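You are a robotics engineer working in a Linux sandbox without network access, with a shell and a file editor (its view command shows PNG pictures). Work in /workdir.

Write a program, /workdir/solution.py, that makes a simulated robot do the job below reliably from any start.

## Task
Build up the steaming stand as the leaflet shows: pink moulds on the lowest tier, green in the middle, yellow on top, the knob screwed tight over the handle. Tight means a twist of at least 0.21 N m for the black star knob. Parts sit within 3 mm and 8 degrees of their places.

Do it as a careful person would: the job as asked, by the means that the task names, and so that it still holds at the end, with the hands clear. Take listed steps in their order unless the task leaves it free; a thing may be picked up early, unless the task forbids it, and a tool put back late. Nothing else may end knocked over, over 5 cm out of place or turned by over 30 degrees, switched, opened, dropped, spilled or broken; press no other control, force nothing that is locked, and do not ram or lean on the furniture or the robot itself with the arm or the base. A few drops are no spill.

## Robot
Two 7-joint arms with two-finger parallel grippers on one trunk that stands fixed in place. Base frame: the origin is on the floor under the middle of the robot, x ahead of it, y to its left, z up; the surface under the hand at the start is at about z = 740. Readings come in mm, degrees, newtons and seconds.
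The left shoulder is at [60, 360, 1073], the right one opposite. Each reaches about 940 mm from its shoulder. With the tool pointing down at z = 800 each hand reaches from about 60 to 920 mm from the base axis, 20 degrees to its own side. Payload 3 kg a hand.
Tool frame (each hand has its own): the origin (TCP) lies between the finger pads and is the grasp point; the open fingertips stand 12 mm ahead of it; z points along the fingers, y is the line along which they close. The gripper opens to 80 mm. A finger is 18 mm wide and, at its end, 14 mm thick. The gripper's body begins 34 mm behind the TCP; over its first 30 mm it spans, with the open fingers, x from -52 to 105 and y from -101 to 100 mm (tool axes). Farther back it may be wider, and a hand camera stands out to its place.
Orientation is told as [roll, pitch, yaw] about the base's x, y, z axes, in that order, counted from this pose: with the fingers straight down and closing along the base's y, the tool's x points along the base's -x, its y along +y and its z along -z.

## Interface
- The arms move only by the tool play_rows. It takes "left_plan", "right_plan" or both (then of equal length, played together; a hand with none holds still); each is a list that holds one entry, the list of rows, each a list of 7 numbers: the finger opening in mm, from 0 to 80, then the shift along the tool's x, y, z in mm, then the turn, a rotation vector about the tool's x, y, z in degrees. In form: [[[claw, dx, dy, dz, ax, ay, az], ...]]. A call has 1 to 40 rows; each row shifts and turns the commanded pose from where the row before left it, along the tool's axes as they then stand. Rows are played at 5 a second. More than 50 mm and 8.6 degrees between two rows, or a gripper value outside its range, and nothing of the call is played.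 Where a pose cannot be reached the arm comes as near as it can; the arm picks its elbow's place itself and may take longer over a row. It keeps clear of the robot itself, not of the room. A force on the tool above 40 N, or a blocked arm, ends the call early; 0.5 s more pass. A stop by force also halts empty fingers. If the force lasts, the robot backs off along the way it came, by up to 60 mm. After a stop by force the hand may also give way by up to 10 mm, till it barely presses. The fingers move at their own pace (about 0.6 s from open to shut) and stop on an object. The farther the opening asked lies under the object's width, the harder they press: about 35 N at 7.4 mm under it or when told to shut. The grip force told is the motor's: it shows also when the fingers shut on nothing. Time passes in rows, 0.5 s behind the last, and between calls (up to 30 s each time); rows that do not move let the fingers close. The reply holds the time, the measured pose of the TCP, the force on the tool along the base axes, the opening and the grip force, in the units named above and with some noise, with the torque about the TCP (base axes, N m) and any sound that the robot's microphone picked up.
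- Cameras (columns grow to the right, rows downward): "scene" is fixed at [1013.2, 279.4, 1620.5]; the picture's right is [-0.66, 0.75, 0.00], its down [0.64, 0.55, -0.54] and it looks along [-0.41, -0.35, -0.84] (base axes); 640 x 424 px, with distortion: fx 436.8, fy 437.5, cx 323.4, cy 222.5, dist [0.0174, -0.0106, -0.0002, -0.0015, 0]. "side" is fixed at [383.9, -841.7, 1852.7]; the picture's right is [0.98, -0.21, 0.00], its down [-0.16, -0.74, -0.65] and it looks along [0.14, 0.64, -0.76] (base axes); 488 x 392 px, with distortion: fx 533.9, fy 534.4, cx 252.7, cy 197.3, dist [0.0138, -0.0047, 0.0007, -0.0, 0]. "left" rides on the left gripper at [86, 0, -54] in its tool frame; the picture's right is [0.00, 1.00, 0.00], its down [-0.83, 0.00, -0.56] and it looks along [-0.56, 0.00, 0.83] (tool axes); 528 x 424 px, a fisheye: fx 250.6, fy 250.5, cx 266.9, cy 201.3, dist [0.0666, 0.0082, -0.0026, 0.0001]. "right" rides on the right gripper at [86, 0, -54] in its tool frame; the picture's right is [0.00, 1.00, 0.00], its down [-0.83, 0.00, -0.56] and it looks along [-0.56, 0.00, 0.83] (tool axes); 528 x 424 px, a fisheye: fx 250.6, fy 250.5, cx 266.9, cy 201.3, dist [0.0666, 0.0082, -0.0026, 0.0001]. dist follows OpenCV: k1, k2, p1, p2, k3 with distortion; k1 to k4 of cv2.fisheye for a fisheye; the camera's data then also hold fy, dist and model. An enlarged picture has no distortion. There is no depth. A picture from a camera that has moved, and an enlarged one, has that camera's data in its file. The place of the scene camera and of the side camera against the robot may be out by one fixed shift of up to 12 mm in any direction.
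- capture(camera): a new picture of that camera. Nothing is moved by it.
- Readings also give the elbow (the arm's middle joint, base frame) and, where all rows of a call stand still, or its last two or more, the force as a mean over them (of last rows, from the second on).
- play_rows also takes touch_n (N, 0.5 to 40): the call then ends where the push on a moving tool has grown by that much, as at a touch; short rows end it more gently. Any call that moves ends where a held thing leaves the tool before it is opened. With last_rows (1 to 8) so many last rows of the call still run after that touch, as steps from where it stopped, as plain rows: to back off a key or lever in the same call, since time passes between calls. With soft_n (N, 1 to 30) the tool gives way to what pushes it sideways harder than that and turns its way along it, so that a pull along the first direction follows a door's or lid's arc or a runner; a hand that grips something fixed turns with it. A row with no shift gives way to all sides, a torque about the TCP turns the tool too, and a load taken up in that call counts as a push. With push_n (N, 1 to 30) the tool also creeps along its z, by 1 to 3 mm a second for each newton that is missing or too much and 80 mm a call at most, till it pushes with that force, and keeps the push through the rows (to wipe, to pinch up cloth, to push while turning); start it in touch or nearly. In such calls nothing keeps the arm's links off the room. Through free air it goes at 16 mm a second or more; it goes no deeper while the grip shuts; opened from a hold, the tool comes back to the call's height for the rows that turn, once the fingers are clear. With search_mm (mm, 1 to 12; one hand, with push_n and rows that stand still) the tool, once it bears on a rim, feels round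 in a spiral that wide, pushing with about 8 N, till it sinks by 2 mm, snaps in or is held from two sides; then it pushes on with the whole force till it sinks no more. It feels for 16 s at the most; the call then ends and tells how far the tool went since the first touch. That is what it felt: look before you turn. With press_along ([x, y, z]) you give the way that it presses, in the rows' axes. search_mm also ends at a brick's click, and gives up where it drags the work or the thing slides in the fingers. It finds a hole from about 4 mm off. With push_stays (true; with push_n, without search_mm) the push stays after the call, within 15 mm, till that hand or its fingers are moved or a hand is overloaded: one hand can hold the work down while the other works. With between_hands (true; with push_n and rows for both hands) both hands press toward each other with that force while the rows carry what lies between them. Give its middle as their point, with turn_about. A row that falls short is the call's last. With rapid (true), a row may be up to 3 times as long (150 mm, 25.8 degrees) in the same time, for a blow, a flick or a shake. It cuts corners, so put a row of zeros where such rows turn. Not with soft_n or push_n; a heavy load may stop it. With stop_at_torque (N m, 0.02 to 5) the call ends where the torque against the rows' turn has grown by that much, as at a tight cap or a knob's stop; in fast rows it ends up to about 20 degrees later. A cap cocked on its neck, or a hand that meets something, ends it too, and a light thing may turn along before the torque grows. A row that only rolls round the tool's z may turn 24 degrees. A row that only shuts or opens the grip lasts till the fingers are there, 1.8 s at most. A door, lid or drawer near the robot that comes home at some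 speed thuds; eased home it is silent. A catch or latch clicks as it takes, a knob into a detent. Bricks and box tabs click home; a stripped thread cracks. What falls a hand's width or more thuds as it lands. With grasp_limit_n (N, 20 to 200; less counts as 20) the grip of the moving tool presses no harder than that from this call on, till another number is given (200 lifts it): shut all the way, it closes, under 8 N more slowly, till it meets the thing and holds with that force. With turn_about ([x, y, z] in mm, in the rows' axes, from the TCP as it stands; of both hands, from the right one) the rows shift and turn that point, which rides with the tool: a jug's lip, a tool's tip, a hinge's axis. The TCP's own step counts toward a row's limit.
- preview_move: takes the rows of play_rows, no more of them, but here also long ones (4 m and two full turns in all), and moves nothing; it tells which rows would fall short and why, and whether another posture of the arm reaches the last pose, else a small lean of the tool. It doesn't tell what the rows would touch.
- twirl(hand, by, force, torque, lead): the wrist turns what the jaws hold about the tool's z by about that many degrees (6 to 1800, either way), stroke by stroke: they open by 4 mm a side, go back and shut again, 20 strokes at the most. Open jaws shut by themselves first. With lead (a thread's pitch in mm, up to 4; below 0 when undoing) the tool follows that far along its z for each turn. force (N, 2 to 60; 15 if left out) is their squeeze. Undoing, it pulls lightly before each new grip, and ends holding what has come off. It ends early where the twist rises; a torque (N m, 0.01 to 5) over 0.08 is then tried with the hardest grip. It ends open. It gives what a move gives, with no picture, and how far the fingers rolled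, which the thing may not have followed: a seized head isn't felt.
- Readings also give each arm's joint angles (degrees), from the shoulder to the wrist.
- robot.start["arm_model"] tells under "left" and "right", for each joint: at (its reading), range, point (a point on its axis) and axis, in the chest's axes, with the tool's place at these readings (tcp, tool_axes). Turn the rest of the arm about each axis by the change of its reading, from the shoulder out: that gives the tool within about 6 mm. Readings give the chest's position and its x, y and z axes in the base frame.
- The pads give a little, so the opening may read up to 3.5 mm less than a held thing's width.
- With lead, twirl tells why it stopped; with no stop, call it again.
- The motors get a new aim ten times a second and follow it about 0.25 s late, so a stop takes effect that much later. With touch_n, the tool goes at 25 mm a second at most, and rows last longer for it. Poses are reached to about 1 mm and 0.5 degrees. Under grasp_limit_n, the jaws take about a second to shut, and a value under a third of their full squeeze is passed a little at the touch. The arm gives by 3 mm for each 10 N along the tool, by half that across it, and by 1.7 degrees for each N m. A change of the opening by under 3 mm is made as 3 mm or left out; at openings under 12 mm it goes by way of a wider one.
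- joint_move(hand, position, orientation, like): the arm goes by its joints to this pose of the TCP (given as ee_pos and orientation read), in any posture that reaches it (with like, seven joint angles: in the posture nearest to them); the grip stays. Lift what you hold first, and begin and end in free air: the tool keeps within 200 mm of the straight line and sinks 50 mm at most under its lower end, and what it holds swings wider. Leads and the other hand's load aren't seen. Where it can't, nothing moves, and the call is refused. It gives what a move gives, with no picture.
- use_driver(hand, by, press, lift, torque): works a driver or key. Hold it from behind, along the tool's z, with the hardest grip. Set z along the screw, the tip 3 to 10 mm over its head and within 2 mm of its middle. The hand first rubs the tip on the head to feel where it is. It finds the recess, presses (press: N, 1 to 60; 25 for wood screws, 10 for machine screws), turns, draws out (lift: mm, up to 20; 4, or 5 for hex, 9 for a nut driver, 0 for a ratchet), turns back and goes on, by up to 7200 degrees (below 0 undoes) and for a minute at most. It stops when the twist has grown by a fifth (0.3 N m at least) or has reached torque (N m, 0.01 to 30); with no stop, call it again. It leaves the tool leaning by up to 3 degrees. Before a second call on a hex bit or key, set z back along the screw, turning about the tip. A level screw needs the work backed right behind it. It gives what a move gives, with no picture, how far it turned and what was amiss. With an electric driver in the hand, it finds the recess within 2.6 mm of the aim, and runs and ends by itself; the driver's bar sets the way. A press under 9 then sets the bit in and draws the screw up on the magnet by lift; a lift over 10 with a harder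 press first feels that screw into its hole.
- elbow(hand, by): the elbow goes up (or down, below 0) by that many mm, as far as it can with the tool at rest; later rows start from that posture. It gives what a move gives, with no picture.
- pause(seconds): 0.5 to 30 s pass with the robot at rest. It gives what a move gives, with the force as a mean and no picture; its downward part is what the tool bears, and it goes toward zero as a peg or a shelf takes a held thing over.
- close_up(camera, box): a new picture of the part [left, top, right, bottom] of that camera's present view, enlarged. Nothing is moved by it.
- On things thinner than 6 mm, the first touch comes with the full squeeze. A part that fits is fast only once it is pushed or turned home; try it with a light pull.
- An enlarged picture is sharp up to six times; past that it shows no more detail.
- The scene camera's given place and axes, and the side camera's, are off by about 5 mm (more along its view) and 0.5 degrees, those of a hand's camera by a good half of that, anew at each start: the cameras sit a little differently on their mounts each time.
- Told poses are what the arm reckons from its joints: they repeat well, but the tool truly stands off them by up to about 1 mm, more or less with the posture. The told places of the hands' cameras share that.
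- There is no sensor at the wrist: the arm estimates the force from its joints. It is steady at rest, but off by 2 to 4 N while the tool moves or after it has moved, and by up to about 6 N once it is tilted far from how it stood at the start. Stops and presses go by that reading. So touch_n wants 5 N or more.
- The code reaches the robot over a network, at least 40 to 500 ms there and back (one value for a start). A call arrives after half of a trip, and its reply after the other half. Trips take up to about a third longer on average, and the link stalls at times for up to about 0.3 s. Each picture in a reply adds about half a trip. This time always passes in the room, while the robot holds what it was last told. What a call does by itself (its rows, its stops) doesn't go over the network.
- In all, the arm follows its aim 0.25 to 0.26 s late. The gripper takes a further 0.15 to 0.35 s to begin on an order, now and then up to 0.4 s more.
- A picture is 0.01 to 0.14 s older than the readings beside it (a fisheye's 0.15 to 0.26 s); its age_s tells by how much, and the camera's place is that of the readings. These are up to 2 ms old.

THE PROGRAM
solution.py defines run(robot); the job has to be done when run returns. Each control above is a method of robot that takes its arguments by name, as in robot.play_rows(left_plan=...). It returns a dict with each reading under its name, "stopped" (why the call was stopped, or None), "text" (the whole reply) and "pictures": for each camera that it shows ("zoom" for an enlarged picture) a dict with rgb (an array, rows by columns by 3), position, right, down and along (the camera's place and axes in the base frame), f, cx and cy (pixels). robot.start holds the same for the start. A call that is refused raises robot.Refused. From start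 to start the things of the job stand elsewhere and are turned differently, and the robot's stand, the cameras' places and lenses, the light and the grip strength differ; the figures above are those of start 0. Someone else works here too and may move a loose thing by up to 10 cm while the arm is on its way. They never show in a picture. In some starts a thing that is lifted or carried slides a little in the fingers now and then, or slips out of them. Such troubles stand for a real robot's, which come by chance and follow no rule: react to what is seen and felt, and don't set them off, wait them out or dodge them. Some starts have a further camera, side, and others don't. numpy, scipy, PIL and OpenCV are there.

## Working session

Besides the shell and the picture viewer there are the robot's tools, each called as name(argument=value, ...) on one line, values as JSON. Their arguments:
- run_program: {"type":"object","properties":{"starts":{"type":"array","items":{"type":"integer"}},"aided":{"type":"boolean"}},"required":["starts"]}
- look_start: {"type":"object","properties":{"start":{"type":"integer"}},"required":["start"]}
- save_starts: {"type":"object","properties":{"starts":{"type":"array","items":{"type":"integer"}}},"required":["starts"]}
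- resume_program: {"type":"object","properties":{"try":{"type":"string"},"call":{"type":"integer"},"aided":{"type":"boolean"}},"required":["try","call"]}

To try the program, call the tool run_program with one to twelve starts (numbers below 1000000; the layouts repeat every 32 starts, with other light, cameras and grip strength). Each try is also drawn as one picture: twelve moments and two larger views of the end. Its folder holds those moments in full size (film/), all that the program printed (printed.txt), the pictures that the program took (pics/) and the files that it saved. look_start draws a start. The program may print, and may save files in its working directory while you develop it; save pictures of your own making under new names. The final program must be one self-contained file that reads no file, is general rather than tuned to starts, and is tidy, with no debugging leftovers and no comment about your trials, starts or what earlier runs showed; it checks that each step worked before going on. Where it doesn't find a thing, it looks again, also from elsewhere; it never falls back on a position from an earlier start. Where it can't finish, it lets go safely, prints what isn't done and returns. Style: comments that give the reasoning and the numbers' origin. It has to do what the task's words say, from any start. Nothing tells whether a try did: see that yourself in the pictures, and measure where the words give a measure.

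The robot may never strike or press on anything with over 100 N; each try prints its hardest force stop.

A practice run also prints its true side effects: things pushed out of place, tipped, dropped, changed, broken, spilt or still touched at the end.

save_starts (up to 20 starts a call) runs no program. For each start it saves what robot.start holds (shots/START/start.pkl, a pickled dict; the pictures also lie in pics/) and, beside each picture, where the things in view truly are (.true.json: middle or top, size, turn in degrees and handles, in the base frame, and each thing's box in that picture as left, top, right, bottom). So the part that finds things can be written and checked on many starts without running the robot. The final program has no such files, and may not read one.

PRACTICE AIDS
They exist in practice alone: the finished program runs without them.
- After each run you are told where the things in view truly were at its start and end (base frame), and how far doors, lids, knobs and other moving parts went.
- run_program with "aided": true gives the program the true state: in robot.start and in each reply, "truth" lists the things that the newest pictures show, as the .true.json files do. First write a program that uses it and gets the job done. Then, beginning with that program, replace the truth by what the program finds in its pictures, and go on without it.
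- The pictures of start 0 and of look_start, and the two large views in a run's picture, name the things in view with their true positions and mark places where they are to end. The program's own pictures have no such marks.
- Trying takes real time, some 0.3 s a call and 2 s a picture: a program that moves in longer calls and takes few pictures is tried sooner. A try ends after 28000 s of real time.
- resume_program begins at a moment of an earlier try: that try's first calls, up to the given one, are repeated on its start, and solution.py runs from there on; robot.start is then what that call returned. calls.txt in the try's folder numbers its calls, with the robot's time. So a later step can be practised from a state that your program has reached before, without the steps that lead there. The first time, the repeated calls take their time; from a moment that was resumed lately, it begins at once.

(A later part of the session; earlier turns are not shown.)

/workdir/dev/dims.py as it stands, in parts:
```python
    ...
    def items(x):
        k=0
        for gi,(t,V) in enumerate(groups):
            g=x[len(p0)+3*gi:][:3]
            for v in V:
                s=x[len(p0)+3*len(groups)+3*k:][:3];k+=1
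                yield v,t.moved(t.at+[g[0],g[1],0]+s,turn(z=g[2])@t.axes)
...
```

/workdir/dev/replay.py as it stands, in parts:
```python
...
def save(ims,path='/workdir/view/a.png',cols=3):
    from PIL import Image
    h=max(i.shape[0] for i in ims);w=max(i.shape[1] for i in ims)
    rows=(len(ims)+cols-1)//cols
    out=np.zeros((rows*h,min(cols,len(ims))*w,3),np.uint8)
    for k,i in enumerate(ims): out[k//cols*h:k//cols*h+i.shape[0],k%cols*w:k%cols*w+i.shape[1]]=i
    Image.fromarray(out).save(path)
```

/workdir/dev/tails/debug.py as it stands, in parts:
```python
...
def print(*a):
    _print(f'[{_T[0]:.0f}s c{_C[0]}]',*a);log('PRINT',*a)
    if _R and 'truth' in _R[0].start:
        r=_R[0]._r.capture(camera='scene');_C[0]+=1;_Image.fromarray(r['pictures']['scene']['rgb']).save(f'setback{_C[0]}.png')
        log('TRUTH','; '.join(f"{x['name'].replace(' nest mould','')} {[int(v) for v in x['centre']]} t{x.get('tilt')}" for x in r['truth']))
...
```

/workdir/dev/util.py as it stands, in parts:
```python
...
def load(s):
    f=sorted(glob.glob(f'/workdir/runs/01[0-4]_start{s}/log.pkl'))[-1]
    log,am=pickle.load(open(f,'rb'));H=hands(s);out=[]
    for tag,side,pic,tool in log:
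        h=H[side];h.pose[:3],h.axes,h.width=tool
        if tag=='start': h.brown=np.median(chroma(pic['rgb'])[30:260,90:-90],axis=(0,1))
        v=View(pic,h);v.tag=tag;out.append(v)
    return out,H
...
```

run_program(starts=[71,78,59,49,50,51,52,53,54,55,56,57])

```text
start 71: the program ran to its end; ended at 970 s after 409 calls; force stops 0; side effects: none; picture: runs/053_start71/film.png
truly, at the start (base frame, mm): steaming stand base middle [653.0, 63.0, 837.0], turned -93.0 degrees; pink nest mould middle [357.0, 131.0, 753.0], turned -180.0 degrees; pink nest mould middle [460.0, -163.0, 753.0], turned -99.0 degrees; pink nest mould middle [851.0, 357.0, 753.0], turned 42.0 degrees; pink nest mould middle [543.0, -78.0, 753.0], turned 124.0 degrees; steaming tier middle [827.0, 213.0, 763.0], turned -88.0 degrees; green nest mould middle [549.0, 223.0, 753.0], turned -35.0 degrees; green nest mould middle [625.0, -177.0, 753.0], turned -34.0 degrees; green nest mould middle [731.0, -75.0, 753.0], turned 44.0 degrees; green nest mould middle [878.0, 62.0, 753.0], turned 83.0 degrees; steaming tier middle [851.0, -60.0, 763.0], turned -90.0 degrees; yellow nest mould middle [673.0, 248.0, 753.0], turned 85.0 degrees; yellow nest mould middle [631.0, -82.0, 753.0], turned -7.0 degrees; yellow nest mould middle [752.0, -189.0, 753.0], turned -83.0 degrees; yellow nest mould middle [443.0, 178.0, 753.0], turned -179.0 degrees; wooden lifting handle middle [515.0, 82.0, 747.0], turned -92.0 degrees
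truly, at the end (base frame, mm): steaming stand base middle [656.0, 63.0, 837.0], turned -94.0 degrees; pink nest mould middle [619.0, 106.0, 775.0], turned -1.0 degrees; pink nest mould middle [699.0, 100.0, 775.0], turned -21.0 degrees; pink nest mould middle [613.0, 27.0, 775.0], turned 30.0 degrees; pink nest mould middle [692.0, 20.0, 775.0], turned -128.0 degrees; steaming tier middle [656.0, 64.0, 837.0], turned -95.0 degrees; green nest mould middle [620.0, 107.0, 821.0], turned -57.0 degrees; green nest mould middle [612.0, 27.0, 821.0], turned -126.0 degrees; green nest mould middle [693.0, 21.0, 821.0], turned 72.0 degrees; green nest mould middle [700.0, 101.0, 821.0], turned 49.0 degrees; steaming tier middle [656.0, 63.0, 883.0], turned -95.0 degrees; yellow nest mould middle [613.0, 27.0, 867.0], turned -86.0 degrees; yellow nest mould middle [692.0, 21.0, 867.0], turned -9.0 degrees; yellow nest mould middle [619.0, 106.0, 867.0], turned -85.0 degrees; yellow nest mould middle [699.0, 100.0, 867.0], turned -140.0 degrees; wooden lifting handle middle [656.0, 64.0, 913.0], turned -5.0 degrees
Setback: a mould has left its ring.
Done: all parts are on the stand, and the knob is tight.

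start 78: the program ran to its end; ended at 1112 s after 426 calls; force stops 0; side effects: none; picture: runs/053_start78/film.png
truly, at the start (base frame, mm): steaming stand base middle [633.0, 26.0, 837.0], turned -90.0 degrees; pink nest mould middle [509.0, 80.0, 753.0], turned -105.0 degrees; pink nest mould middle [648.0, -247.0, 753.0], turned 150.0 degrees; pink nest mould middle [763.0, 271.0, 753.0], turned 160.0 degrees; pink nest mould middle [755.0, -249.0, 753.0], turned -28.0 degrees; steaming tier middle [851.0, 150.0, 763.0], turned -90.0 degrees; green nest mould middle [651.0, 255.0, 753.0], turned 44.0 degrees; green nest mould middle [470.0, -217.0, 753.0], turned -78.0 degrees; green nest mould middle [900.0, -258.0, 753.0], turned 170.0 degrees; green nest mould middle [731.0, 165.0, 753.0], turned 111.0 degrees; steaming tier middle [796.0, -113.0, 763.0], turned -87.0 degrees; yellow nest mould middle [501.0, 255.0, 753.0], turned -65.0 degrees; yellow nest mould middle [661.0, -131.0, 753.0], turned 26.0 degrees; yellow nest mould middle [559.0, -162.0, 753.0], turned 123.0 degrees; yellow nest mould middle [619.0, 154.0, 753.0], turned 131.0 degrees; wooden lifting handle middle [404.0, 103.0, 747.0], turned 39.0 degrees
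truly, at the end (base frame, mm): steaming stand base middle [591.0, -23.0, 837.0], turned -91.0 degrees; pink nest mould middle [632.0, -63.0, 775.0], turned 3.0 degrees; pink nest mould middle [632.0, 16.0, 775.0], turned -152.0 degrees; pink nest mould middle [552.0, -63.0, 775.0], turned 158.0 degrees; pink nest mould middle [552.0, 17.0, 775.0], turned 51.0 degrees; steaming tier middle [591.0, -23.0, 837.0], turned -180.0 degrees; green nest mould middle [551.0, -64.0, 821.0], turned -15.0 degrees; green nest mould middle [550.0, 16.0, 821.0], turned 9.0 degrees; green nest mould middle [632.0, -62.0, 821.0], turned -21.0 degrees; green nest mould middle [630.0, 17.0, 821.0], turned 79.0 degrees; steaming tier middle [592.0, -23.0, 883.0], turned -91.0 degrees; yellow nest mould middle [631.0, -64.0, 867.0], turned -69.0 degrees; yellow nest mould middle [552.0, 18.0, 867.0], turned -177.0 degrees; yellow nest mould middle [632.0, 16.0, 867.0], turned -65.0 degrees; yellow nest mould middle [551.0, -62.0, 867.0], turned -42.0 degrees; wooden lifting handle middle [591.0, -23.0, 913.0], turned 88.0 degrees
Setback: a mould has left its ring.
Done: all parts are on the stand, and the knob is tight.

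start 59: the program ran to its end; ended at 1100 s after 452 calls; force stops 0; side effects: none; picture: runs/053_start59/film.png
truly, at the start (base frame, mm): steaming stand base middle [734.0, -42.0, 837.0], turned -84.0 degrees; pink nest mould middle [828.0, 214.0, 753.0], turned 0.0 degrees; pink nest mould middle [629.0, -302.0, 753.0], turned 85.0 degrees; pink nest mould middle [754.0, 214.0, 753.0], turned -171.0 degrees; pink nest mould middle [461.0, -162.0, 753.0], turned 39.0 degrees; steaming tier middle [908.0, 98.0, 763.0], turned -89.0 degrees; green nest mould middle [660.0, 202.0, 753.0], turned -174.0 degrees; green nest mould middle [703.0, -179.0, 753.0], turned -76.0 degrees; green nest mould middle [782.0, -226.0, 753.0], turned -7.0 degrees; green nest mould middle [741.0, 98.0, 753.0], turned -87.0 degrees; steaming tier middle [907.0, -226.0, 763.0], turned -1.0 degrees; yellow nest mould middle [543.0, 119.0, 753.0], turned -2.0 degrees; yellow nest mould middle [603.0, -183.0, 753.0], turned 7.0 degrees; yellow nest mould middle [715.0, -309.0, 753.0], turned 80.0 degrees; yellow nest mould middle [668.0, 126.0, 753.0], turned -4.0 degrees; wooden lifting handle middle [521.0, -17.0, 747.0], turned 38.0 degrees
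truly, at the end (base frame, mm): steaming stand base middle [707.0, -11.0, 837.0], turned 139.0 degrees; pink nest mould middle [763.0, -7.0, 775.0], turned 162.0 degrees; pink nest mould middle [649.0, -16.0, 775.0], turned -171.0 degrees; pink nest mould middle [702.0, 45.0, 775.0], turned 24.0 degrees; pink nest mould middle [711.0, -68.0, 775.0], turned -4.0 degrees; steaming tier middle [707.0, -12.0, 837.0], turned -131.0 degrees; green nest mould middle [711.0, -68.0, 821.0], turned -101.0 degrees; green nest mould middle [650.0, -16.0, 821.0], turned 137.0 degrees; green nest mould middle [763.0, -7.0, 821.0], turned 84.0 degrees; green nest mould middle [702.0, 45.0, 821.0], turned -145.0 degrees; steaming tier middle [706.0, -12.0, 883.0], turned -134.0 degrees; yellow nest mould middle [708.0, -68.0, 867.0], turned -118.0 degrees; yellow nest mould middle [763.0, -11.0, 867.0], turned -130.0 degrees; yellow nest mould middle [705.0, 45.0, 867.0], turned -114.0 degrees; yellow nest mould middle [650.0, -13.0, 867.0], turned 1.0 degrees; wooden lifting handle middle [706.0, -12.0, 913.0], turned -131.0 degrees
Setback: the tier slipped out of the fingers.
Setback: the stand is no longer where it was seen.
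Done: all parts are on the stand, and the knob is tight.

start 49: the program ran to its end; ended at 961 s after 381 calls; force stops 0; side effects: none; picture: runs/053_start49/film.png
truly, at the start (base frame, mm): steaming stand base middle [665.0, -23.0, 837.0], turned -86.0 degrees; pink nest mould middle [555.0, 140.0, 753.0], turned -99.0 degrees; pink nest mould middle [462.0, -235.0, 753.0], turned -173.0 degrees; pink nest mould middle [718.0, 205.0, 753.0], turned -144.0 degrees; pink nest mould middle [549.0, -279.0, 753.0], turned -172.0 degrees; steaming tier middle [833.0, 75.0, 763.0], turned -90.0 degrees; green nest mould middle [428.0, 115.0, 753.0], turned -8.0 degrees; green nest mould middle [463.0, 9.0, 753.0], turned 29.0 degrees; green nest mould middle [641.0, -166.0, 753.0], turned 74.0 degrees; green nest mould middle [855.0, 244.0, 753.0], turned -27.0 degrees; steaming tier middle [856.0, -161.0, 763.0], turned -91.0 degrees; yellow nest mould middle [494.0, 219.0, 753.0], turned 90.0 degrees; yellow nest mould middle [633.0, -267.0, 753.0], turned 58.0 degrees; yellow nest mould middle [842.0, -292.0, 753.0], turned 33.0 degrees; yellow nest mould middle [679.0, 118.0, 753.0], turned 90.0 degrees; wooden lifting handle middle [550.0, -38.0, 747.0], turned -95.0 degrees
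truly, at the end (base frame, mm): steaming stand base middle [666.0, -22.0, 837.0], turned -89.0 degrees; pink nest mould middle [627.0, -62.0, 775.0], turned -173.0 degrees; pink nest mould middle [707.0, -61.0, 775.0], turned -164.0 degrees; pink nest mould middle [706.0, 20.0, 775.0], turned -147.0 degrees; pink nest mould middle [625.0, 18.0, 775.0], turned -135.0 degrees; steaming tier middle [667.0, -21.0, 883.0], turned -89.0 degrees; green nest mould middle [707.0, -62.0, 821.0], turned -171.0 degrees; green nest mould middle [625.0, 18.0, 821.0], turned 146.0 degrees; green nest mould middle [706.0, 18.0, 821.0], turned -49.0 degrees; green nest mould middle [627.0, -62.0, 821.0], turned -71.0 degrees; steaming tier middle [666.0, -22.0, 837.0], turned -89.0 degrees; yellow nest mould middle [707.0, -61.0, 867.0], turned -164.0 degrees; yellow nest mould middle [627.0, 18.0, 867.0], turned 144.0 degrees; yellow nest mould middle [628.0, -62.0, 867.0], turned 20.0 degrees; yellow nest mould middle [706.0, 19.0, 867.0], turned 97.0 degrees; wooden lifting handle middle [667.0, -21.0, 913.0], turned -90.0 degrees
Done: all parts are on the stand, and the knob is tight.

start 50: the program ran to its end; ended at 1444 s after 590 calls; force stops 0; side effects: none; picture: runs/053_start50/film.png
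truly, at the start (base frame, mm): steaming stand base middle [650.0, -53.0, 837.0], turned -91.0 degrees; pink nest mould middle [622.0, 73.0, 753.0], turned -118.0 degrees; pink nest mould middle [407.0, -200.0, 753.0], turned -9.0 degrees; pink nest mould middle [858.0, 225.0, 753.0], turned 45.0 degrees; pink nest mould middle [594.0, -177.0, 753.0], turned -17.0 degrees; steaming tier middle [858.0, 89.0, 763.0], turned -92.0 degrees; green nest mould middle [641.0, 182.0, 753.0], turned 100.0 degrees; green nest mould middle [493.0, -273.0, 753.0], turned -57.0 degrees; green nest mould middle [787.0, -37.0, 753.0], turned -67.0 degrees; green nest mould middle [727.0, 122.0, 753.0], turned -52.0 degrees; steaming tier middle [838.0, -164.0, 763.0], turned -90.0 degrees; yellow nest mould middle [564.0, 183.0, 753.0], turned -91.0 degrees; yellow nest mould middle [680.0, -287.0, 753.0], turned -147.0 degrees; yellow nest mould middle [871.0, -298.0, 753.0], turned 78.0 degrees; yellow nest mould middle [452.0, 193.0, 753.0], turned -21.0 degrees; wooden lifting handle middle [420.0, 19.0, 747.0], turned -16.0 degrees
truly, at the end (base frame, mm): steaming stand base middle [651.0, -52.0, 837.0], turned -92.0 degrees; pink nest mould middle [610.0, -91.0, 775.0], turned 42.0 degrees; pink nest mould middle [690.0, -93.0, 775.0], turned -61.0 degrees; pink nest mould middle [612.0, -11.0, 775.0], turned 4.0 degrees; pink nest mould middle [692.0, -13.0, 775.0], turned -152.0 degrees; steaming tier middle [650.0, -53.0, 883.0], turned -3.0 degrees; green nest mould middle [689.0, -93.0, 821.0], turned -61.0 degrees; green nest mould middle [610.0, -12.0, 821.0], turned 142.0 degrees; green nest mould middle [609.0, -93.0, 821.0], turned 130.0 degrees; green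 nest mould middle [691.0, -14.0, 821.0], turned -64.0 degrees; steaming tier middle [650.0, -53.0, 837.0], turned -91.0 degrees; yellow nest mould middle [612.0, -11.0, 867.0], turned 38.0 degrees; yellow nest mould middle [608.0, -91.0, 867.0], turned 101.0 degrees; yellow nest mould middle [688.0, -95.0, 867.0], turned -83.0 degrees; yellow nest mould middle [692.0, -15.0, 867.0], turned 78.0 degrees; wooden lifting handle middle [651.0, -53.0, 913.0], turned -2.0 degrees
Setback: the pink mould slipped out of the fingers.
Setback: the fingers met something on their way down to the pink mould.
Setback: the tier slipped out of the fingers.
Setback: the tier slipped out of the fingers.
Setback: a yellow mould does not seem to sit in its ring.
Setback: the handle slipped out of the fingers.
Setback: the fingers shut to 0 mm, not on the knob.
Setback: the knob is no longer where it was seen.
Done: all parts are on the stand, and the knob is tight.

start 51: the program ran to its end; ended at 924 s after 366 calls; force stops 0; side effects: none; picture: runs/053_start51/film.png
truly, at the start (base frame, mm): steaming stand base middle [649.0, -79.0, 837.0], turned -169.0 degrees; pink nest mould middle [496.0, 76.0, 753.0], turned 79.0 degrees; pink nest mould middle [426.0, -231.0, 753.0], turned -139.0 degrees; pink nest mould middle [731.0, 155.0, 753.0], turned 44.0 degrees; pink nest mould middle [509.0, -231.0, 753.0], turned 0.0 degrees; steaming tier middle [846.0, 24.0, 763.0], turned -100.0 degrees; green nest mould middle [637.0, 159.0, 753.0], turned -87.0 degrees; green nest mould middle [539.0, -348.0, 753.0], turned 46.0 degrees; green nest mould middle [728.0, -254.0, 753.0], turned 39.0 degrees; green nest mould middle [394.0, 62.0, 753.0],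 turned 132.0 degrees; steaming tier middle [856.0, -213.0, 763.0], turned -89.0 degrees; yellow nest mould middle [683.0, 59.0, 753.0], turned -140.0 degrees; yellow nest mould middle [628.0, -221.0, 753.0], turned -42.0 degrees; yellow nest mould middle [860.0, -335.0, 753.0], turned 7.0 degrees; yellow nest mould middle [577.0, 71.0, 753.0], turned 19.0 degrees; wooden lifting handle middle [448.0, -106.0, 747.0], turned -104.0 degrees
truly, at the end (base frame, mm): steaming stand base middle [650.0, -78.0, 837.0], turned -171.0 degrees; pink nest mould middle [617.0, -123.0, 775.0], turned -43.0 degrees; pink nest mould middle [695.0, -111.0, 775.0], turned -131.0 degrees; pink nest mould middle [605.0, -44.0, 775.0], turned -37.0 degrees; pink nest mould middle [683.0, -32.0, 775.0], turned 68.0 degrees; steaming tier middle [650.0, -77.0, 883.0], turned -172.0 degrees; green nest mould middle [696.0, -112.0, 821.0], turned -38.0 degrees; green nest mould middle [684.0, -33.0, 821.0], turned 14.0 degrees; green nest mould middle [616.0, -123.0, 821.0], turned -143.0 degrees; green nest mould middle [605.0, -44.0, 821.0], turned -49.0 degrees; steaming tier middle [650.0, -78.0, 837.0], turned -82.0 degrees; yellow nest mould middle [616.0, -122.0, 867.0], turned 57.0 degrees; yellow nest mould middle [684.0, -32.0, 867.0], turned 96.0 degrees; yellow nest mould middle [606.0, -43.0, 867.0], turned -95.0 degrees; yellow nest mould middle [696.0, -112.0, 867.0], turned -152.0 degrees; wooden lifting handle middle [650.0, -78.0, 913.0], turned -171.0 degrees
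Done: all parts are on the stand, and the knob is tight.

start 52: the program ran to its end; ended at 1089 s after 424 calls; force stops 0; side effects: none; picture: runs/053_start52/film.png
truly, at the start (base frame, mm): steaming stand base middle [656.0, -19.0, 837.0], turned -100.0 degrees; pink nest mould middle [670.0, 202.0, 753.0], turned -107.0 degrees; pink nest mould middle [580.0, -301.0, 753.0], turned 89.0 degrees; pink nest mould middle [767.0, 221.0, 753.0], turned -13.0 degrees; pink nest mould middle [559.0, -151.0, 753.0], turned 83.0 degrees; steaming tier middle [850.0, 84.0, 763.0], turned -87.0 degrees; green nest mould middle [879.0, 209.0, 753.0], turned 91.0 degrees; green nest mould middle [450.0, -239.0, 753.0], turned 174.0 degrees; green nest mould middle [748.0, -301.0, 753.0], turned 27.0 degrees; green nest mould middle [667.0, 118.0, 753.0], turned 92.0 degrees; steaming tier middle [851.0, -160.0, 763.0], turned -90.0 degrees; yellow nest mould middle [426.0, 0.0, 753.0], turned -29.0 degrees; yellow nest mould middle [671.0, -208.0, 753.0], turned -65.0 degrees; yellow nest mould middle [804.0, -46.0, 753.0], turned -96.0 degrees; yellow nest mould middle [519.0, 130.0, 753.0], turned 76.0 degrees; wooden lifting handle middle [602.0, 193.0, 747.0], turned -86.0 degrees
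truly, at the end (base frame, mm): steaming stand base middle [657.0, -20.0, 837.0], turned -102.0 degrees; pink nest mould middle [688.0, -67.0, 775.0], turned -70.0 degrees; pink nest mould middle [627.0, 28.0, 775.0], turned -163.0 degrees; pink nest mould middle [610.0, -50.0, 775.0], turned -105.0 degrees; pink nest mould middle [705.0, 12.0, 775.0], turned -79.0 degrees; steaming tier middle [657.0, -20.0, 883.0], turned -102.0 degrees; green nest mould middle [706.0, 10.0, 821.0], turned -82.0 degrees; green nest mould middle [689.0, -68.0, 821.0], turned 1.0 degrees; green nest mould middle [628.0, 28.0, 821.0], turned -145.0 degrees; green nest mould middle [610.0, -51.0, 821.0], turned -71.0 degrees; steaming tier middle [658.0, -20.0, 837.0], turned -13.0 degrees; yellow nest mould middle [688.0, -68.0, 867.0], turned -151.0 degrees; yellow nest mould middle [626.0, 27.0, 867.0], turned 32.0 degrees; yellow nest mould middle [704.0, 11.0, 867.0], turned -49.0 degrees; yellow nest mould middle [610.0, -50.0, 867.0], turned -106.0 degrees; wooden lifting handle middle [658.0, -20.0, 913.0], turned -103.0 degrees
Setback: the fingers shut to 0 mm, not on the green mould.
Done: all parts are on the stand, and the knob is tight.

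start 53: the program ran to its end; ended at 1663 s after 676 calls; force stops 0; side effects: none; picture: runs/053_start53/film.png
truly, at the start (base frame, mm): steaming stand base middle [664.0, -17.0, 837.0], turned 4.0 degrees; pink nest mould middle [684.0, 195.0, 753.0], turned -75.0 degrees; pink nest mould middle [561.0, -268.0, 753.0], turned -74.0 degrees; pink nest mould middle [464.0, 146.0, 753.0], turned -12.0 degrees; pink nest mould middle [420.0, -196.0, 753.0], turned 151.0 degrees; steaming tier middle [836.0, 75.0, 763.0], turned -97.0 degrees; green nest mould middle [517.0, 225.0, 753.0], turned -81.0 degrees; green nest mould middle [521.0, -121.0, 753.0], turned -5.0 degrees; green nest mould middle [731.0, -175.0, 753.0], turned 44.0 degrees; green nest mould middle [865.0, 216.0, 753.0], turned -15.0 degrees; steaming tier middle [854.0, -155.0, 763.0], turned -89.0 degrees; yellow nest mould middle [452.0, -9.0, 753.0], turned -48.0 degrees; yellow nest mould middle [632.0, -160.0, 753.0], turned -15.0 degrees; yellow nest mould middle [722.0, -278.0, 753.0], turned -39.0 degrees; yellow nest mould middle [600.0, 175.0, 753.0], turned 67.0 degrees; wooden lifting handle middle [535.0, 9.0, 747.0], turned -79.0 degrees
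truly, at the end (base frame, mm): steaming stand base middle [664.0, -17.0, 837.0], turned 4.0 degrees; pink nest mould middle [622.0, 19.0, 775.0], turned 78.0 degrees; pink nest mould middle [702.0, 25.0, 775.0], turned -54.0 degrees; pink nest mould middle [707.0, -55.0, 775.0], turned -32.0 degrees; pink nest mould middle [627.0, -61.0, 775.0], turned 61.0 degrees; steaming tier middle [664.0, -17.0, 883.0], turned 3.0 degrees; green nest mould middle [624.0, 22.0, 821.0], turned 103.0 degrees; green nest mould middle [626.0, -58.0, 821.0], turned 24.0 degrees; green nest mould middle [706.0, -56.0, 821.0], turned -11.0 degrees; green nest mould middle [704.0, 24.0, 821.0], turned -146.0 degrees; steaming tier middle [664.0, -18.0, 837.0], turned -89.0 degrees; yellow nest mould middle [622.0, 20.0, 867.0], turned 152.0 degrees; yellow nest mould middle [702.0, 24.0, 867.0], turned -176.0 degrees; yellow nest mould middle [706.0, -55.0, 867.0], turned -48.0 degrees; yellow nest mould middle [626.0, -59.0, 867.0], turned 40.0 degrees; wooden lifting handle middle [665.0, -18.0, 913.0], turned 4.0 degrees
Setback: the pink mould is no longer where it was seen.
Setback: a green mould does not seem to sit in its ring.
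Setback: no grip can put the knob on.
Setback: no grip can put the knob on.
Setback: no grip can put the knob on.
Setback: no grip can put the knob on.
Setback: no grip can put the knob on.
Setback: no grip can put the knob on.
Setback: no grip can put the knob on.
Not done, because no grip can put the knob on. Still to do: put on 1 x knob, tighten the knob.

start 54: the program ran to its end; ended at 848 s after 368 calls; force stops 0; side effects: none; picture: runs/053_start54/film.png
truly, at the start (base frame, mm): steaming stand base middle [653.0, -21.0, 837.0], turned -89.0 degrees; pink nest mould middle [552.0, 144.0, 753.0], turned -89.0 degrees; pink nest mould middle [544.0, -266.0, 753.0], turned 2.0 degrees; pink nest mould middle [723.0, 205.0, 753.0], turned -80.0 degrees; pink nest mould middle [618.0, -172.0, 753.0], turned 71.0 degrees; steaming tier middle [851.0, 100.0, 763.0], turned -90.0 degrees; green nest mould middle [640.0, 202.0, 753.0], turned -91.0 degrees; green nest mould middle [440.0, -198.0, 753.0], turned -120.0 degrees; green nest mould middle [731.0, -147.0, 753.0], turned 52.0 degrees; green nest mould middle [731.0, 116.0, 753.0], turned 110.0 degrees; steaming tier middle [851.0, -160.0, 763.0], turned -90.0 degrees; yellow nest mould middle [881.0, 233.0, 753.0], turned 64.0 degrees; yellow nest mould middle [474.0, -89.0, 753.0], turned -36.0 degrees; yellow nest mould middle [666.0, -285.0, 753.0], turned -118.0 degrees; yellow nest mould middle [514.0, 5.0, 753.0], turned 91.0 degrees; wooden lifting handle middle [440.0, 88.0, 747.0], turned 71.0 degrees
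truly, at the end (base frame, mm): steaming stand base middle [656.0, -21.0, 837.0], turned -94.0 degrees; pink nest mould middle [620.0, 22.0, 775.0], turned 116.0 degrees; pink nest mould middle [614.0, -58.0, 775.0], turned 127.0 degrees; pink nest mould middle [700.0, 16.0, 775.0], turned 45.0 degrees; pink nest mould middle [694.0, -64.0, 775.0], turned 116.0 degrees; steaming tier middle [656.0, -22.0, 883.0], turned -4.0 degrees; green nest mould middle [694.0, -63.0, 821.0], turned -5.0 degrees; green nest mould middle [614.0, -59.0, 821.0], turned 65.0 degrees; green nest mould middle [619.0, 21.0, 821.0], turned -173.0 degrees; green nest mould middle [699.0, 17.0, 821.0], turned 75.0 degrees; steaming tier middle [657.0, -21.0, 837.0], turned -93.0 degrees; yellow nest mould middle [613.0, -58.0, 867.0], turned 59.0 degrees; yellow nest mould middle [698.0, 14.0, 867.0], turned 139.0 degrees; yellow nest mould middle [620.0, 21.0, 867.0], turned -4.0 degrees; yellow nest mould middle [693.0, -65.0, 867.0], turned -84.0 degrees; wooden lifting handle middle [656.0, -21.0, 913.0], turned 86.0 degrees
Done: all parts are on the stand, and the knob is tight.

start 55: the program ran to its end; ended at 900 s after 387 calls; force stops 0; side effects: none; picture: runs/053_start55/film.png
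truly, at the start (base frame, mm): steaming stand base middle [611.0, -146.0, 837.0], turned -90.0 degrees; pink nest mould middle [561.0, 15.0, 753.0], turned -90.0 degrees; pink nest mould middle [700.0, -294.0, 753.0], turned -10.0 degrees; pink nest mould middle [451.0, 91.0, 753.0], turned -107.0 degrees; pink nest mould middle [508.0, -401.0, 753.0], turned -177.0 degrees; steaming tier middle [791.0, -83.0, 763.0], turned -80.0 degrees; green nest mould middle [703.0, 99.0, 753.0], turned -74.0 degrees; green nest mould middle [416.0, -314.0, 753.0], turned -7.0 degrees; green nest mould middle [617.0, -328.0, 753.0], turned 175.0 degrees; green nest mould middle [802.0, 53.0, 753.0], turned -114.0 degrees; steaming tier middle [824.0, -258.0, 763.0], turned -88.0 degrees; yellow nest mould middle [579.0, 98.0, 753.0], turned -98.0 degrees; yellow nest mould middle [453.0, -123.0, 753.0], turned 74.0 degrees; yellow nest mould middle [860.0, -403.0, 753.0], turned 19.0 degrees; yellow nest mould middle [632.0, -3.0, 753.0], turned 87.0 degrees; wooden lifting handle middle [438.0, -50.0, 747.0], turned -12.0 degrees
truly, at the end (base frame, mm): steaming stand base middle [612.0, -147.0, 837.0], turned -92.0 degrees; pink nest mould middle [573.0, -105.0, 775.0], turned -132.0 degrees; pink nest mould middle [653.0, -108.0, 775.0], turned -42.0 degrees; pink nest mould middle [651.0, -188.0, 775.0], turned -121.0 degrees; pink nest mould middle [571.0, -185.0, 775.0], turned 81.0 degrees; steaming tier middle [613.0, -147.0, 883.0], turned -91.0 degrees; green nest mould middle [574.0, -106.0, 821.0], turned 144.0 degrees; green nest mould middle [571.0, -186.0, 821.0], turned -89.0 degrees; green nest mould middle [651.0, -188.0, 821.0], turned 59.0 degrees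; green nest mould middle [654.0, -108.0, 821.0], turned -126.0 degrees; steaming tier middle [612.0, -147.0, 837.0], turned -92.0 degrees; yellow nest mould middle [572.0, -187.0, 867.0], turned -150.0 degrees; yellow nest mould middle [652.0, -189.0, 867.0], turned -98.0 degrees; yellow nest mould middle [574.0, -106.0, 867.0], turned -94.0 degrees; yellow nest mould middle [654.0, -109.0, 867.0], turned 85.0 degrees; wooden lifting handle middle [612.0, -147.0, 913.0], turned -93.0 degrees
Setback: the green mould is no longer where it was seen.
Done: all parts are on the stand, and the knob is tight.

start 56: the program ran to its end; ended at 869 s after 379 calls; force stops 1, the hardest at 40 N; side effects: none; picture: runs/053_start56/film.png
truly, at the start (base frame, mm): steaming stand base middle [646.0, -28.0, 837.0], turned -93.0 degrees; pink nest mould middle [531.0, 198.0, 753.0], turned 103.0 degrees; pink nest mould middle [725.0, -287.0, 753.0], turned 24.0 degrees; pink nest mould middle [701.0, 195.0, 753.0], turned 91.0 degrees; pink nest mould middle [388.0, -63.0, 753.0], turned -145.0 degrees; steaming tier middle [850.0, 21.0, 763.0], turned -90.0 degrees; green nest mould middle [617.0, 198.0, 753.0], turned -20.0 degrees; green nest mould middle [602.0, -274.0, 753.0], turned 147.0 degrees; green nest mould middle [436.0, -199.0, 753.0], turned -88.0 degrees; green nest mould middle [596.0, 100.0, 753.0], turned -114.0 degrees; steaming tier middle [851.0, -160.0, 763.0], turned -90.0 degrees; yellow nest mould middle [445.0, 188.0, 753.0], turned 21.0 degrees; yellow nest mould middle [605.0, -188.0, 753.0], turned -14.0 degrees; yellow nest mould middle [825.0, -307.0, 753.0], turned -95.0 degrees; yellow nest mould middle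 [426.0, 77.0, 753.0], turned -136.0 degrees; wooden lifting handle middle [524.0, -69.0, 747.0], turned -106.0 degrees
truly, at the end (base frame, mm): steaming stand base middle [647.0, -27.0, 837.0], turned -95.0 degrees; pink nest mould middle [684.0, -69.0, 775.0], turned 52.0 degrees; pink nest mould middle [611.0, 17.0, 775.0], turned -117.0 degrees; pink nest mould middle [690.0, 10.0, 775.0], turned -130.0 degrees; pink nest mould middle [604.0, -62.0, 775.0], turned -15.0 degrees; steaming tier middle [647.0, -27.0, 883.0], turned -95.0 degrees; green nest mould middle [689.0, 11.0, 821.0], turned 109.0 degrees; green nest mould middle [683.0, -69.0, 821.0], turned -175.0 degrees; green nest mould middle [604.0, -62.0, 821.0], turned -179.0 degrees; green nest mould middle [609.0, 17.0, 821.0], turned -105.0 degrees; steaming tier middle [646.0, -26.0, 837.0], turned 175.0 degrees; yellow nest mould middle [683.0, -70.0, 867.0], turned 21.0 degrees; yellow nest mould middle [690.0, 10.0, 867.0], turned 175.0 degrees; yellow nest mould middle [611.0, 17.0, 867.0], turned 133.0 degrees; yellow nest mould middle [603.0, -63.0, 867.0], turned 133.0 degrees; wooden lifting handle middle [647.0, -27.0, 913.0], turned -95.0 degrees
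Done: all parts are on the stand, and the knob is tight.

start 57: the program ran to its end; ended at 1150 s after 464 calls; force stops 0; side effects: none; picture: runs/053_start57/film.png
truly, at the start (base frame, mm): steaming stand base middle [701.0, 21.0, 837.0], turned -95.0 degrees; pink nest mould middle [504.0, 16.0, 753.0], turned -134.0 degrees; pink nest mould middle [641.0, -221.0, 753.0], turned -2.0 degrees; pink nest mould middle [687.0, 170.0, 753.0], turned 49.0 degrees; pink nest mould middle [457.0, -86.0, 753.0], turned -104.0 degrees; steaming tier middle [901.0, 150.0, 763.0], turned -90.0 degrees; green nest mould middle [650.0, 261.0, 753.0], turned -104.0 degrees; green nest mould middle [465.0, -203.0, 753.0], turned -156.0 degrees; green nest mould middle [781.0, -125.0, 753.0], turned 44.0 degrees; green nest mould middle [777.0, 158.0, 753.0], turned 112.0 degrees; steaming tier middle [901.0, -110.0, 763.0], turned -90.0 degrees; yellow nest mould middle [427.0, 112.0, 753.0], turned 178.0 degrees; yellow nest mould middle [695.0, -118.0, 753.0], turned 2.0 degrees; yellow nest mould middle [753.0, -257.0, 753.0], turned 24.0 degrees; yellow nest mould middle [877.0, 305.0, 753.0], turned -75.0 degrees; wooden lifting handle middle [593.0, 80.0, 747.0], turned -93.0 degrees
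truly, at the end (base frame, mm): steaming stand base middle [702.0, 22.0, 837.0], turned -97.0 degrees; pink nest mould middle [736.0, -22.0, 775.0], turned 123.0 degrees; pink nest mould middle [746.0, 56.0, 775.0], turned -84.0 degrees; pink nest mould middle [657.0, -13.0, 775.0], turned -83.0 degrees; pink nest mould middle [668.0, 67.0, 775.0], turned 74.0 degrees; steaming tier middle [701.0, 23.0, 837.0], turned -98.0 degrees; green nest mould middle [657.0, -11.0, 821.0], turned 34.0 degrees; green nest mould middle [736.0, -22.0, 821.0], turned -59.0 degrees; green nest mould middle [667.0, 68.0, 821.0], turned -69.0 degrees; green nest mould middle [747.0, 57.0, 821.0], turned 111.0 degrees; steaming tier middle [701.0, 23.0, 883.0], turned -98.0 degrees; yellow nest mould middle [655.0, -12.0, 867.0], turned -15.0 degrees; yellow nest mould middle [667.0, 68.0, 867.0], turned -131.0 degrees; yellow nest mould middle [735.0, -22.0, 867.0], turned 170.0 degrees; yellow nest mould middle [746.0, 57.0, 867.0], turned 133.0 degrees; wooden lifting handle middle [701.0, 23.0, 913.0], turned 83.0 degrees
Setback: the yellow mould is no longer where it was seen.
Setback: the yellow mould is no longer where it was seen.
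Done: all parts are on the stand, and the knob is tight.
```

View /workdir/runs/053_start53/film.png

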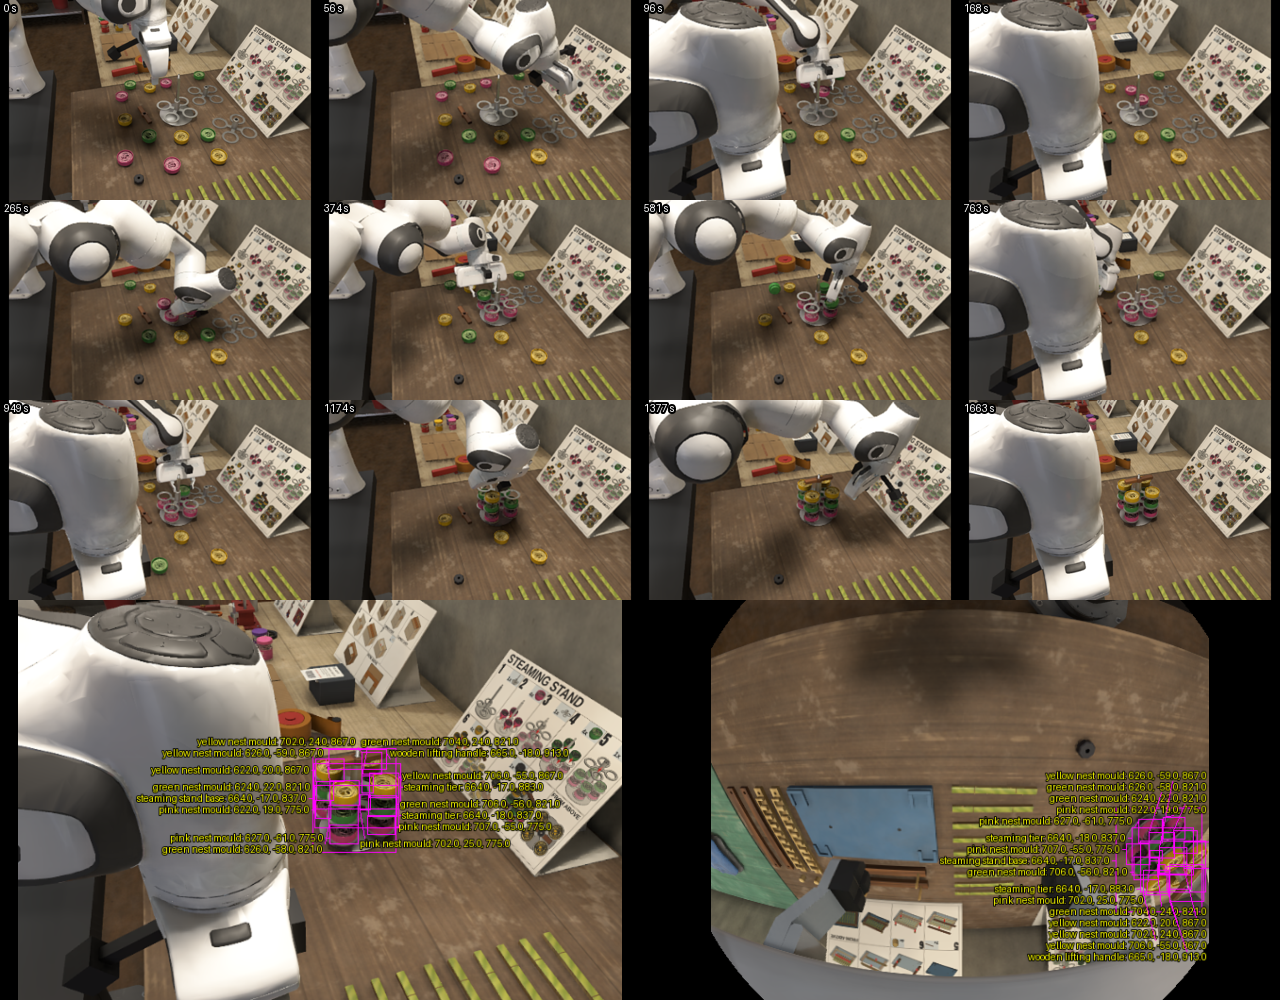

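```bash
cd /workdir/runs/053_start53; ls | head; wc -l calls.txt; head -5 calls.txt | cut -c1-200; ls film; ls pics | wc -l; python3 -c "
import pickle;K=pickle.load(open('/workdir/dev/knobs.pkl','rb'));print(K[21]); print({k:(None if v is None else v[:2].round().tolist()) for k,v in (K.items() if hasattr(K,'items') else enumerate(K))})"; grep -n -i "stop\|force" ../053_start56/calls.txt | head -5 | cut -c1-300
```

```text
calls.txt
film
film.png
pics
printed.txt
solution.py
676 calls.txt
1 0.7 s close_up
2 4.8 s play_rows
3 8.1 s play_rows
4 8.5 s close_up
5 13.2 s play_rows
00_0s.png
01_56s.png
02_96s.png
03_168s.png
04_265s.png
05_374s.png
06_581s.png
07_763s.png
08_949s.png
09_1174s.png
10_1377s.png
11_1663s.png
432
None
{0: [416.0, -255.0], 1: [452.0, -238.0], 2: [489.0, -74.0], 3: None, 4: [593.0, -131.0], 5: [582.0, -129.0], 6: [635.0, -314.0], 7: [456.0, -56.0], 8: [499.0, -91.0], 9: [607.0, -159.0], 10: [783.0, 312.0], 11: [442.0, -66.0], 12: [481.0, -285.0], 13: [535.0, -53.0], 14: [445.0, -47.0], 15: [427.0, -155.0], 16: [465.0, -175.0], 17: [568.0, -163.0], 18: [529.0, -104.0], 19: None, 20: [519.0, -236.0], 21: None, 22: None, 23: [547.0, -324.0], 24: [696.0, -159.0], 25: [563.0, -95.0], 26: [537.0, -221.0], 27: [873.0, -61.0], 28: [593.0, -29.0], 29: [539.0, 12.0], 30: [533.0, -41.0], 31: [626.0, -212.0]}
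```

```bash
cd /workdir/runs/053_start53; ls pics/*.png | head -40 | xargs -n1 basename | tr '\n' ' '; cat > /tmp/sheet.py <<'EOF'
import sys,json,numpy as np
from PIL import Image,ImageDraw
fs=sys.argv[2:];n=len(fs);c=5;r=(n+c-1)//c;W=300
S=Image.new('RGB',(c*W,r*W))
for i,f in enumerate(fs):
    im=Image.open(f).convert('RGB');im.thumbnail((W,W));d=ImageDraw.Draw(im)
    j=json.load(open(f[:-4]+'.json'));p=np.array(j['position']);a=np.array(j['along']);t=p+a*(750-p[2])/a[2]
    d.text((3,3),f"{f.split('/')[-1][:-4]} {t[:2].round()}",fill=(0,255,255));S.paste(im,(i%c*W,i//c*W))
S.save(sys.argv[1])
EOF
python3 /tmp/sheet.py /tmp/s53.png $(ls pics/*.png | grep -v "^pics/000" | sed -n 9,33p)
```

```text
000_left.png 000_right.png 000_scene.png 000_side.png 001_zoom.png 005_zoom.png 008_zoom.png 010_zoom.png 013_zoom.png 017_zoom.png 020_zoom.png 022_zoom.png 025_zoom.png 028_right.png 029_zoom.png 030_zoom.png 031_zoom.png 032_zoom.png 033_zoom.png 035_zoom.png 036_zoom.png 039_right.png 040_zoom.png 044_left.png 045_zoom.png 046_zoom.png 048_zoom.png 049_zoom.png 050_zoom.png 053_zoom.png 061_zoom.png 063_zoom.png 071_zoom.png 073_zoom.png 079_right.png 080_zoom.png 082_zoom.png 085_zoom.png 087_zoom.png 090_zoom.png 
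```

View /tmp/s53.png

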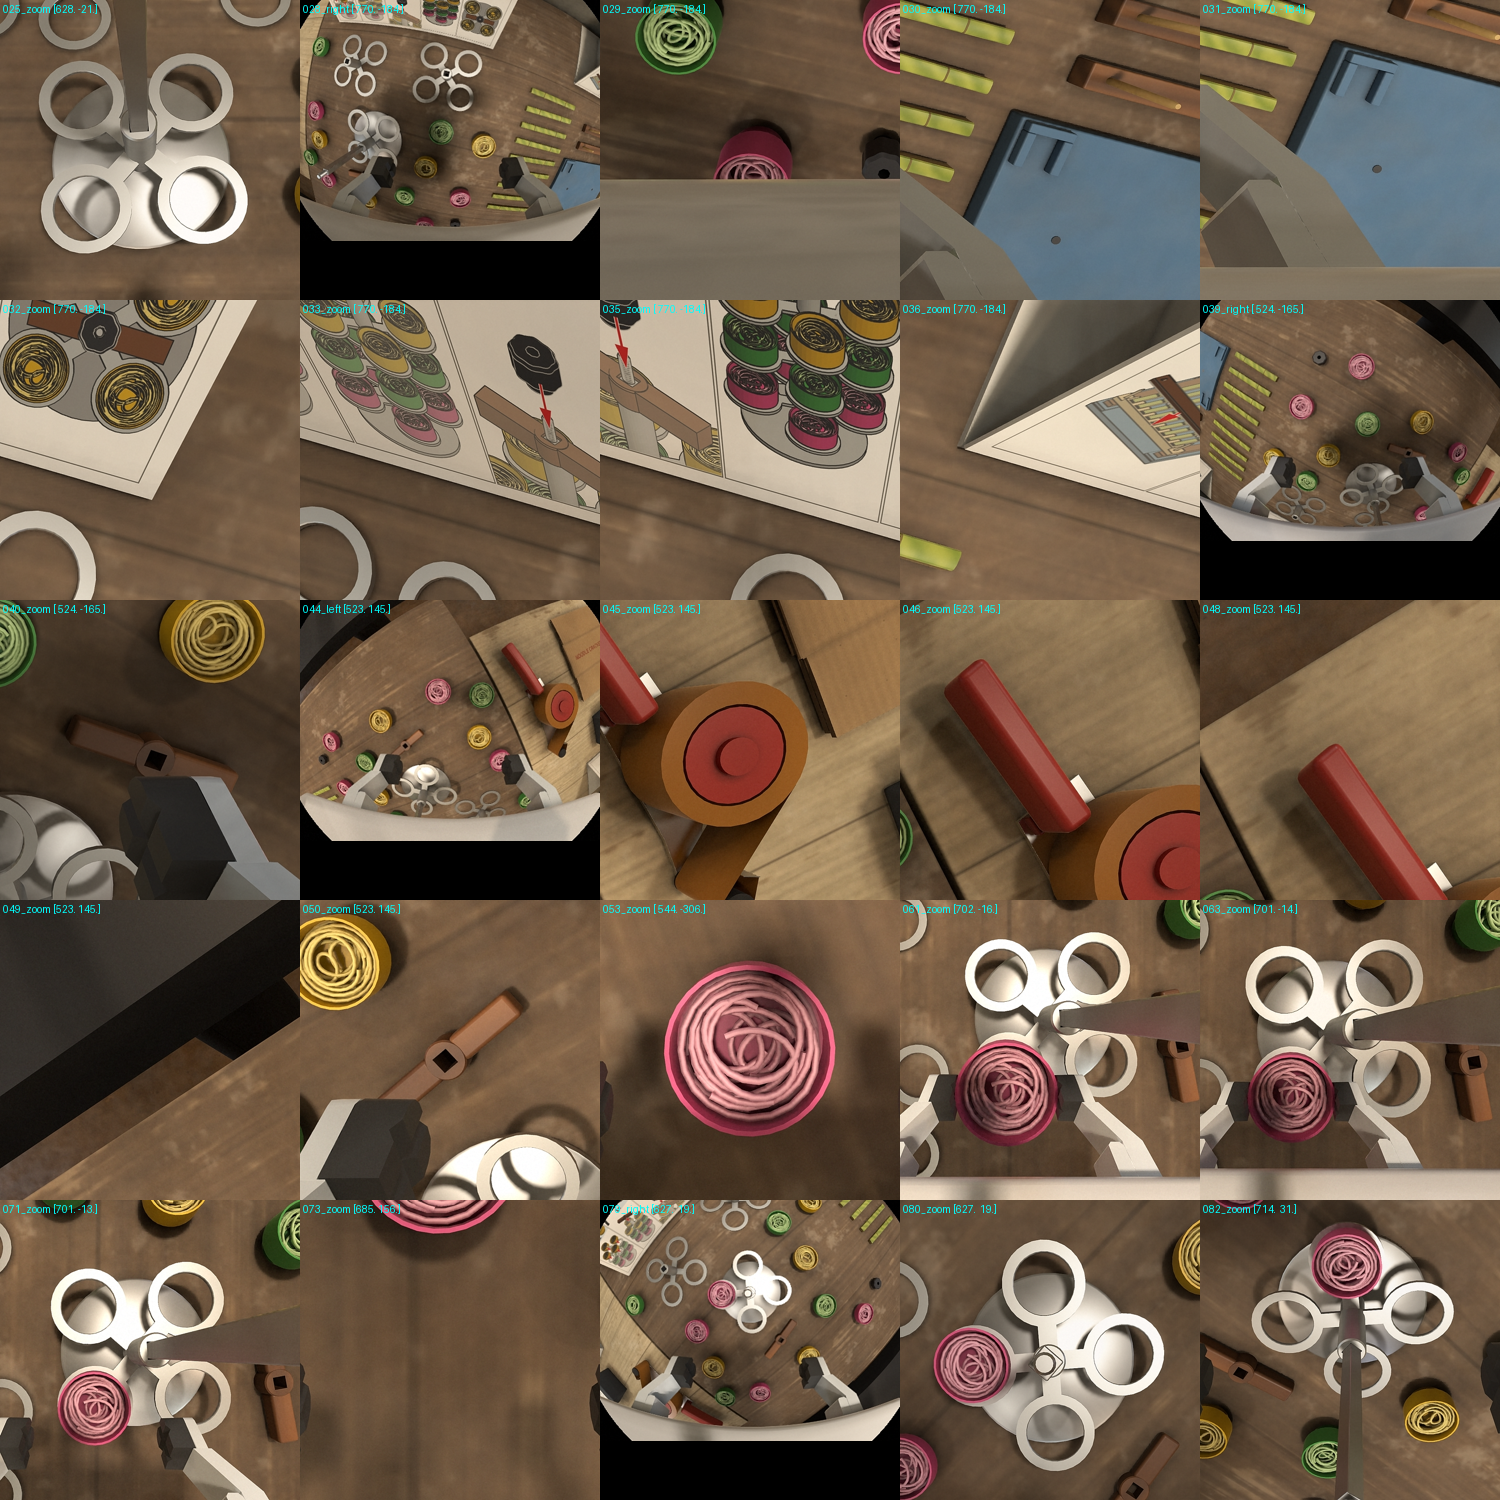

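```bash
cd /workdir; cat dev/util.py | head -60; cat runs/053_start53/pics/036_zoom.json; echo; cat runs/053_start53/pics/028_right.json | head -c 900; echo; grep -h "knob 1 m" runs/05[01]*/log.txt | awk '{print $7}' | sort -n | uniq -c | tr '\n' ' '
```

```text
import sys,pickle,json,glob,time
sys.path.insert(0,'/workdir/dev')
from core import *
from PIL import Image
np.set_printoptions(suppress=True,precision=2,linewidth=170)
class FR: pass
def truth_world(T):
    out=[]
    for t in T:
        n=t['name'];at=np.r_[t['centre'][:2],TABLE]
        if 'mould' in n: out.append(Thing('mould',at,colour=n.split()[0]))
        elif 'tier' in n: out.append(Thing('tier',at,turn(z=t['yaw'])))
        elif 'base' in n: out+=[Thing('post',at,turn(z=t['yaw'])),Thing('tier',at+[0,0,LOWEST_TIER],turn(z=t['yaw']))]
        elif 'handle' in n: out.append(Thing('handle',at,turn(z=t['yaw'])))
    return out
def truth(s): return truth_world(json.load(open(f'/workdir/shots/{s}/truth.json')))
def hands(s):
    r=FR();r.start=pickle.load(open(f'/workdir/shots/{s%32}/start.pkl','rb'))
    return {h:Hand(r,h) for h in ('left','right')}
def load(s):
    f=sorted(glob.glob(f'/workdir/runs/01[0-4]_start{s}/log.pkl'))[-1]
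    log,am=pickle.load(open(f,'rb'));H=hands(s);out=[]
    for tag,side,pic,tool in log:
        h=H[side];h.pose[:3],h.axes,h.width=tool
        if tag=='start': h.brown=np.median(chroma(pic['rgb'])[30:260,90:-90],axis=(0,1))
        v=View(pic,h);v.tag=tag;out.append(v)
    return out,H
def draw(v,P,s=2,col=(255,0,0),im=None,gamma=0.75):
    if im is None:
        im=cv2.resize(v.rgb,None,fx=s,fy=s,interpolation=cv2.INTER_CUBIC);im=(255*(im/255.)**gamma).astype(np.uint8)
    if len(P):
      for u,w in v.project(np.array(P)):
        if abs(u)<3000 and abs(w)<3000: cv2.circle(im,(int(((u+.5)*s-.5)*8),int(((w+.5)*s-.5)*8)),8,col,-1,cv2.LINE_AA,3)
    return im
def mont(ims,cols,out='/workdir/view/a.png'):
    h=max(i.shape[0] for i in ims);w=max(i.shape[1] for i in ims);L=[]
    for i in ims:
        if i.ndim==2: i=np.dstack([i]*3)
        c=np.zeros((h,w,3),np.uint8);c[:i.shape[0],:i.shape[1]]=i;L.append(c)
    while len(L)%cols: L.append(L[0]*0)
    Image.fromarray(np.vstack([np.hstack(L[k:k+cols]) for k in range(0,len(L),cols)])).save(out)
def label(im,t,y=14):
    cv2.putText(im,t,(4,y),0,0.5,(255,255,0),1,cv2.LINE_AA);return im
{"position": [819.1, -171.4, 1069.5], "right": [0.2595, -0.9657, -0.0003], "down": [-0.9537, -0.2564, 0.1569], "along": [-0.1517, -0.0404, -0.9876], "f": 906.5, "cx": -879.3, "cy": 507.5, "age_s": 0.223}
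{"position": [819.1, -171.4, 1069.5], "right": [0.2595, -0.9657, -0.0003], "down": [-0.9537, -0.2564, 0.1569], "along": [-0.1516, -0.0404, -0.9877], "f": 250.6, "cx": 266.9, "cy": 201.3, "fy": 250.5, "dist": [0.0666, 0.0082, -0.0026, 0.0001], "model": "fisheye", "age_s": 0.222}
      1 0.02       2 0.06       1 0.07       3 0.08       3 0.1       1 0.11       5 0.12       4 0.13       5 0.14       2 0.15       3 0.16       4 0.17       5 0.18       9 0.19       6 0.2       4 0.21       4 0.22       1 0.23       1 0.24       1 0.27       1 0.57       1 0.6       1 0.64       1 0.67       1 0.68       1 0.71       1 0.73       1 0.74       1 0.86       1 0.87       4 0.88       3 0.89       5 0.9       6 0.91       9 0.92       6 0.93       9 0.94      13 0.95       7 0.96       9 0.97      14 0.98      11 0.99       4 1.0 
```

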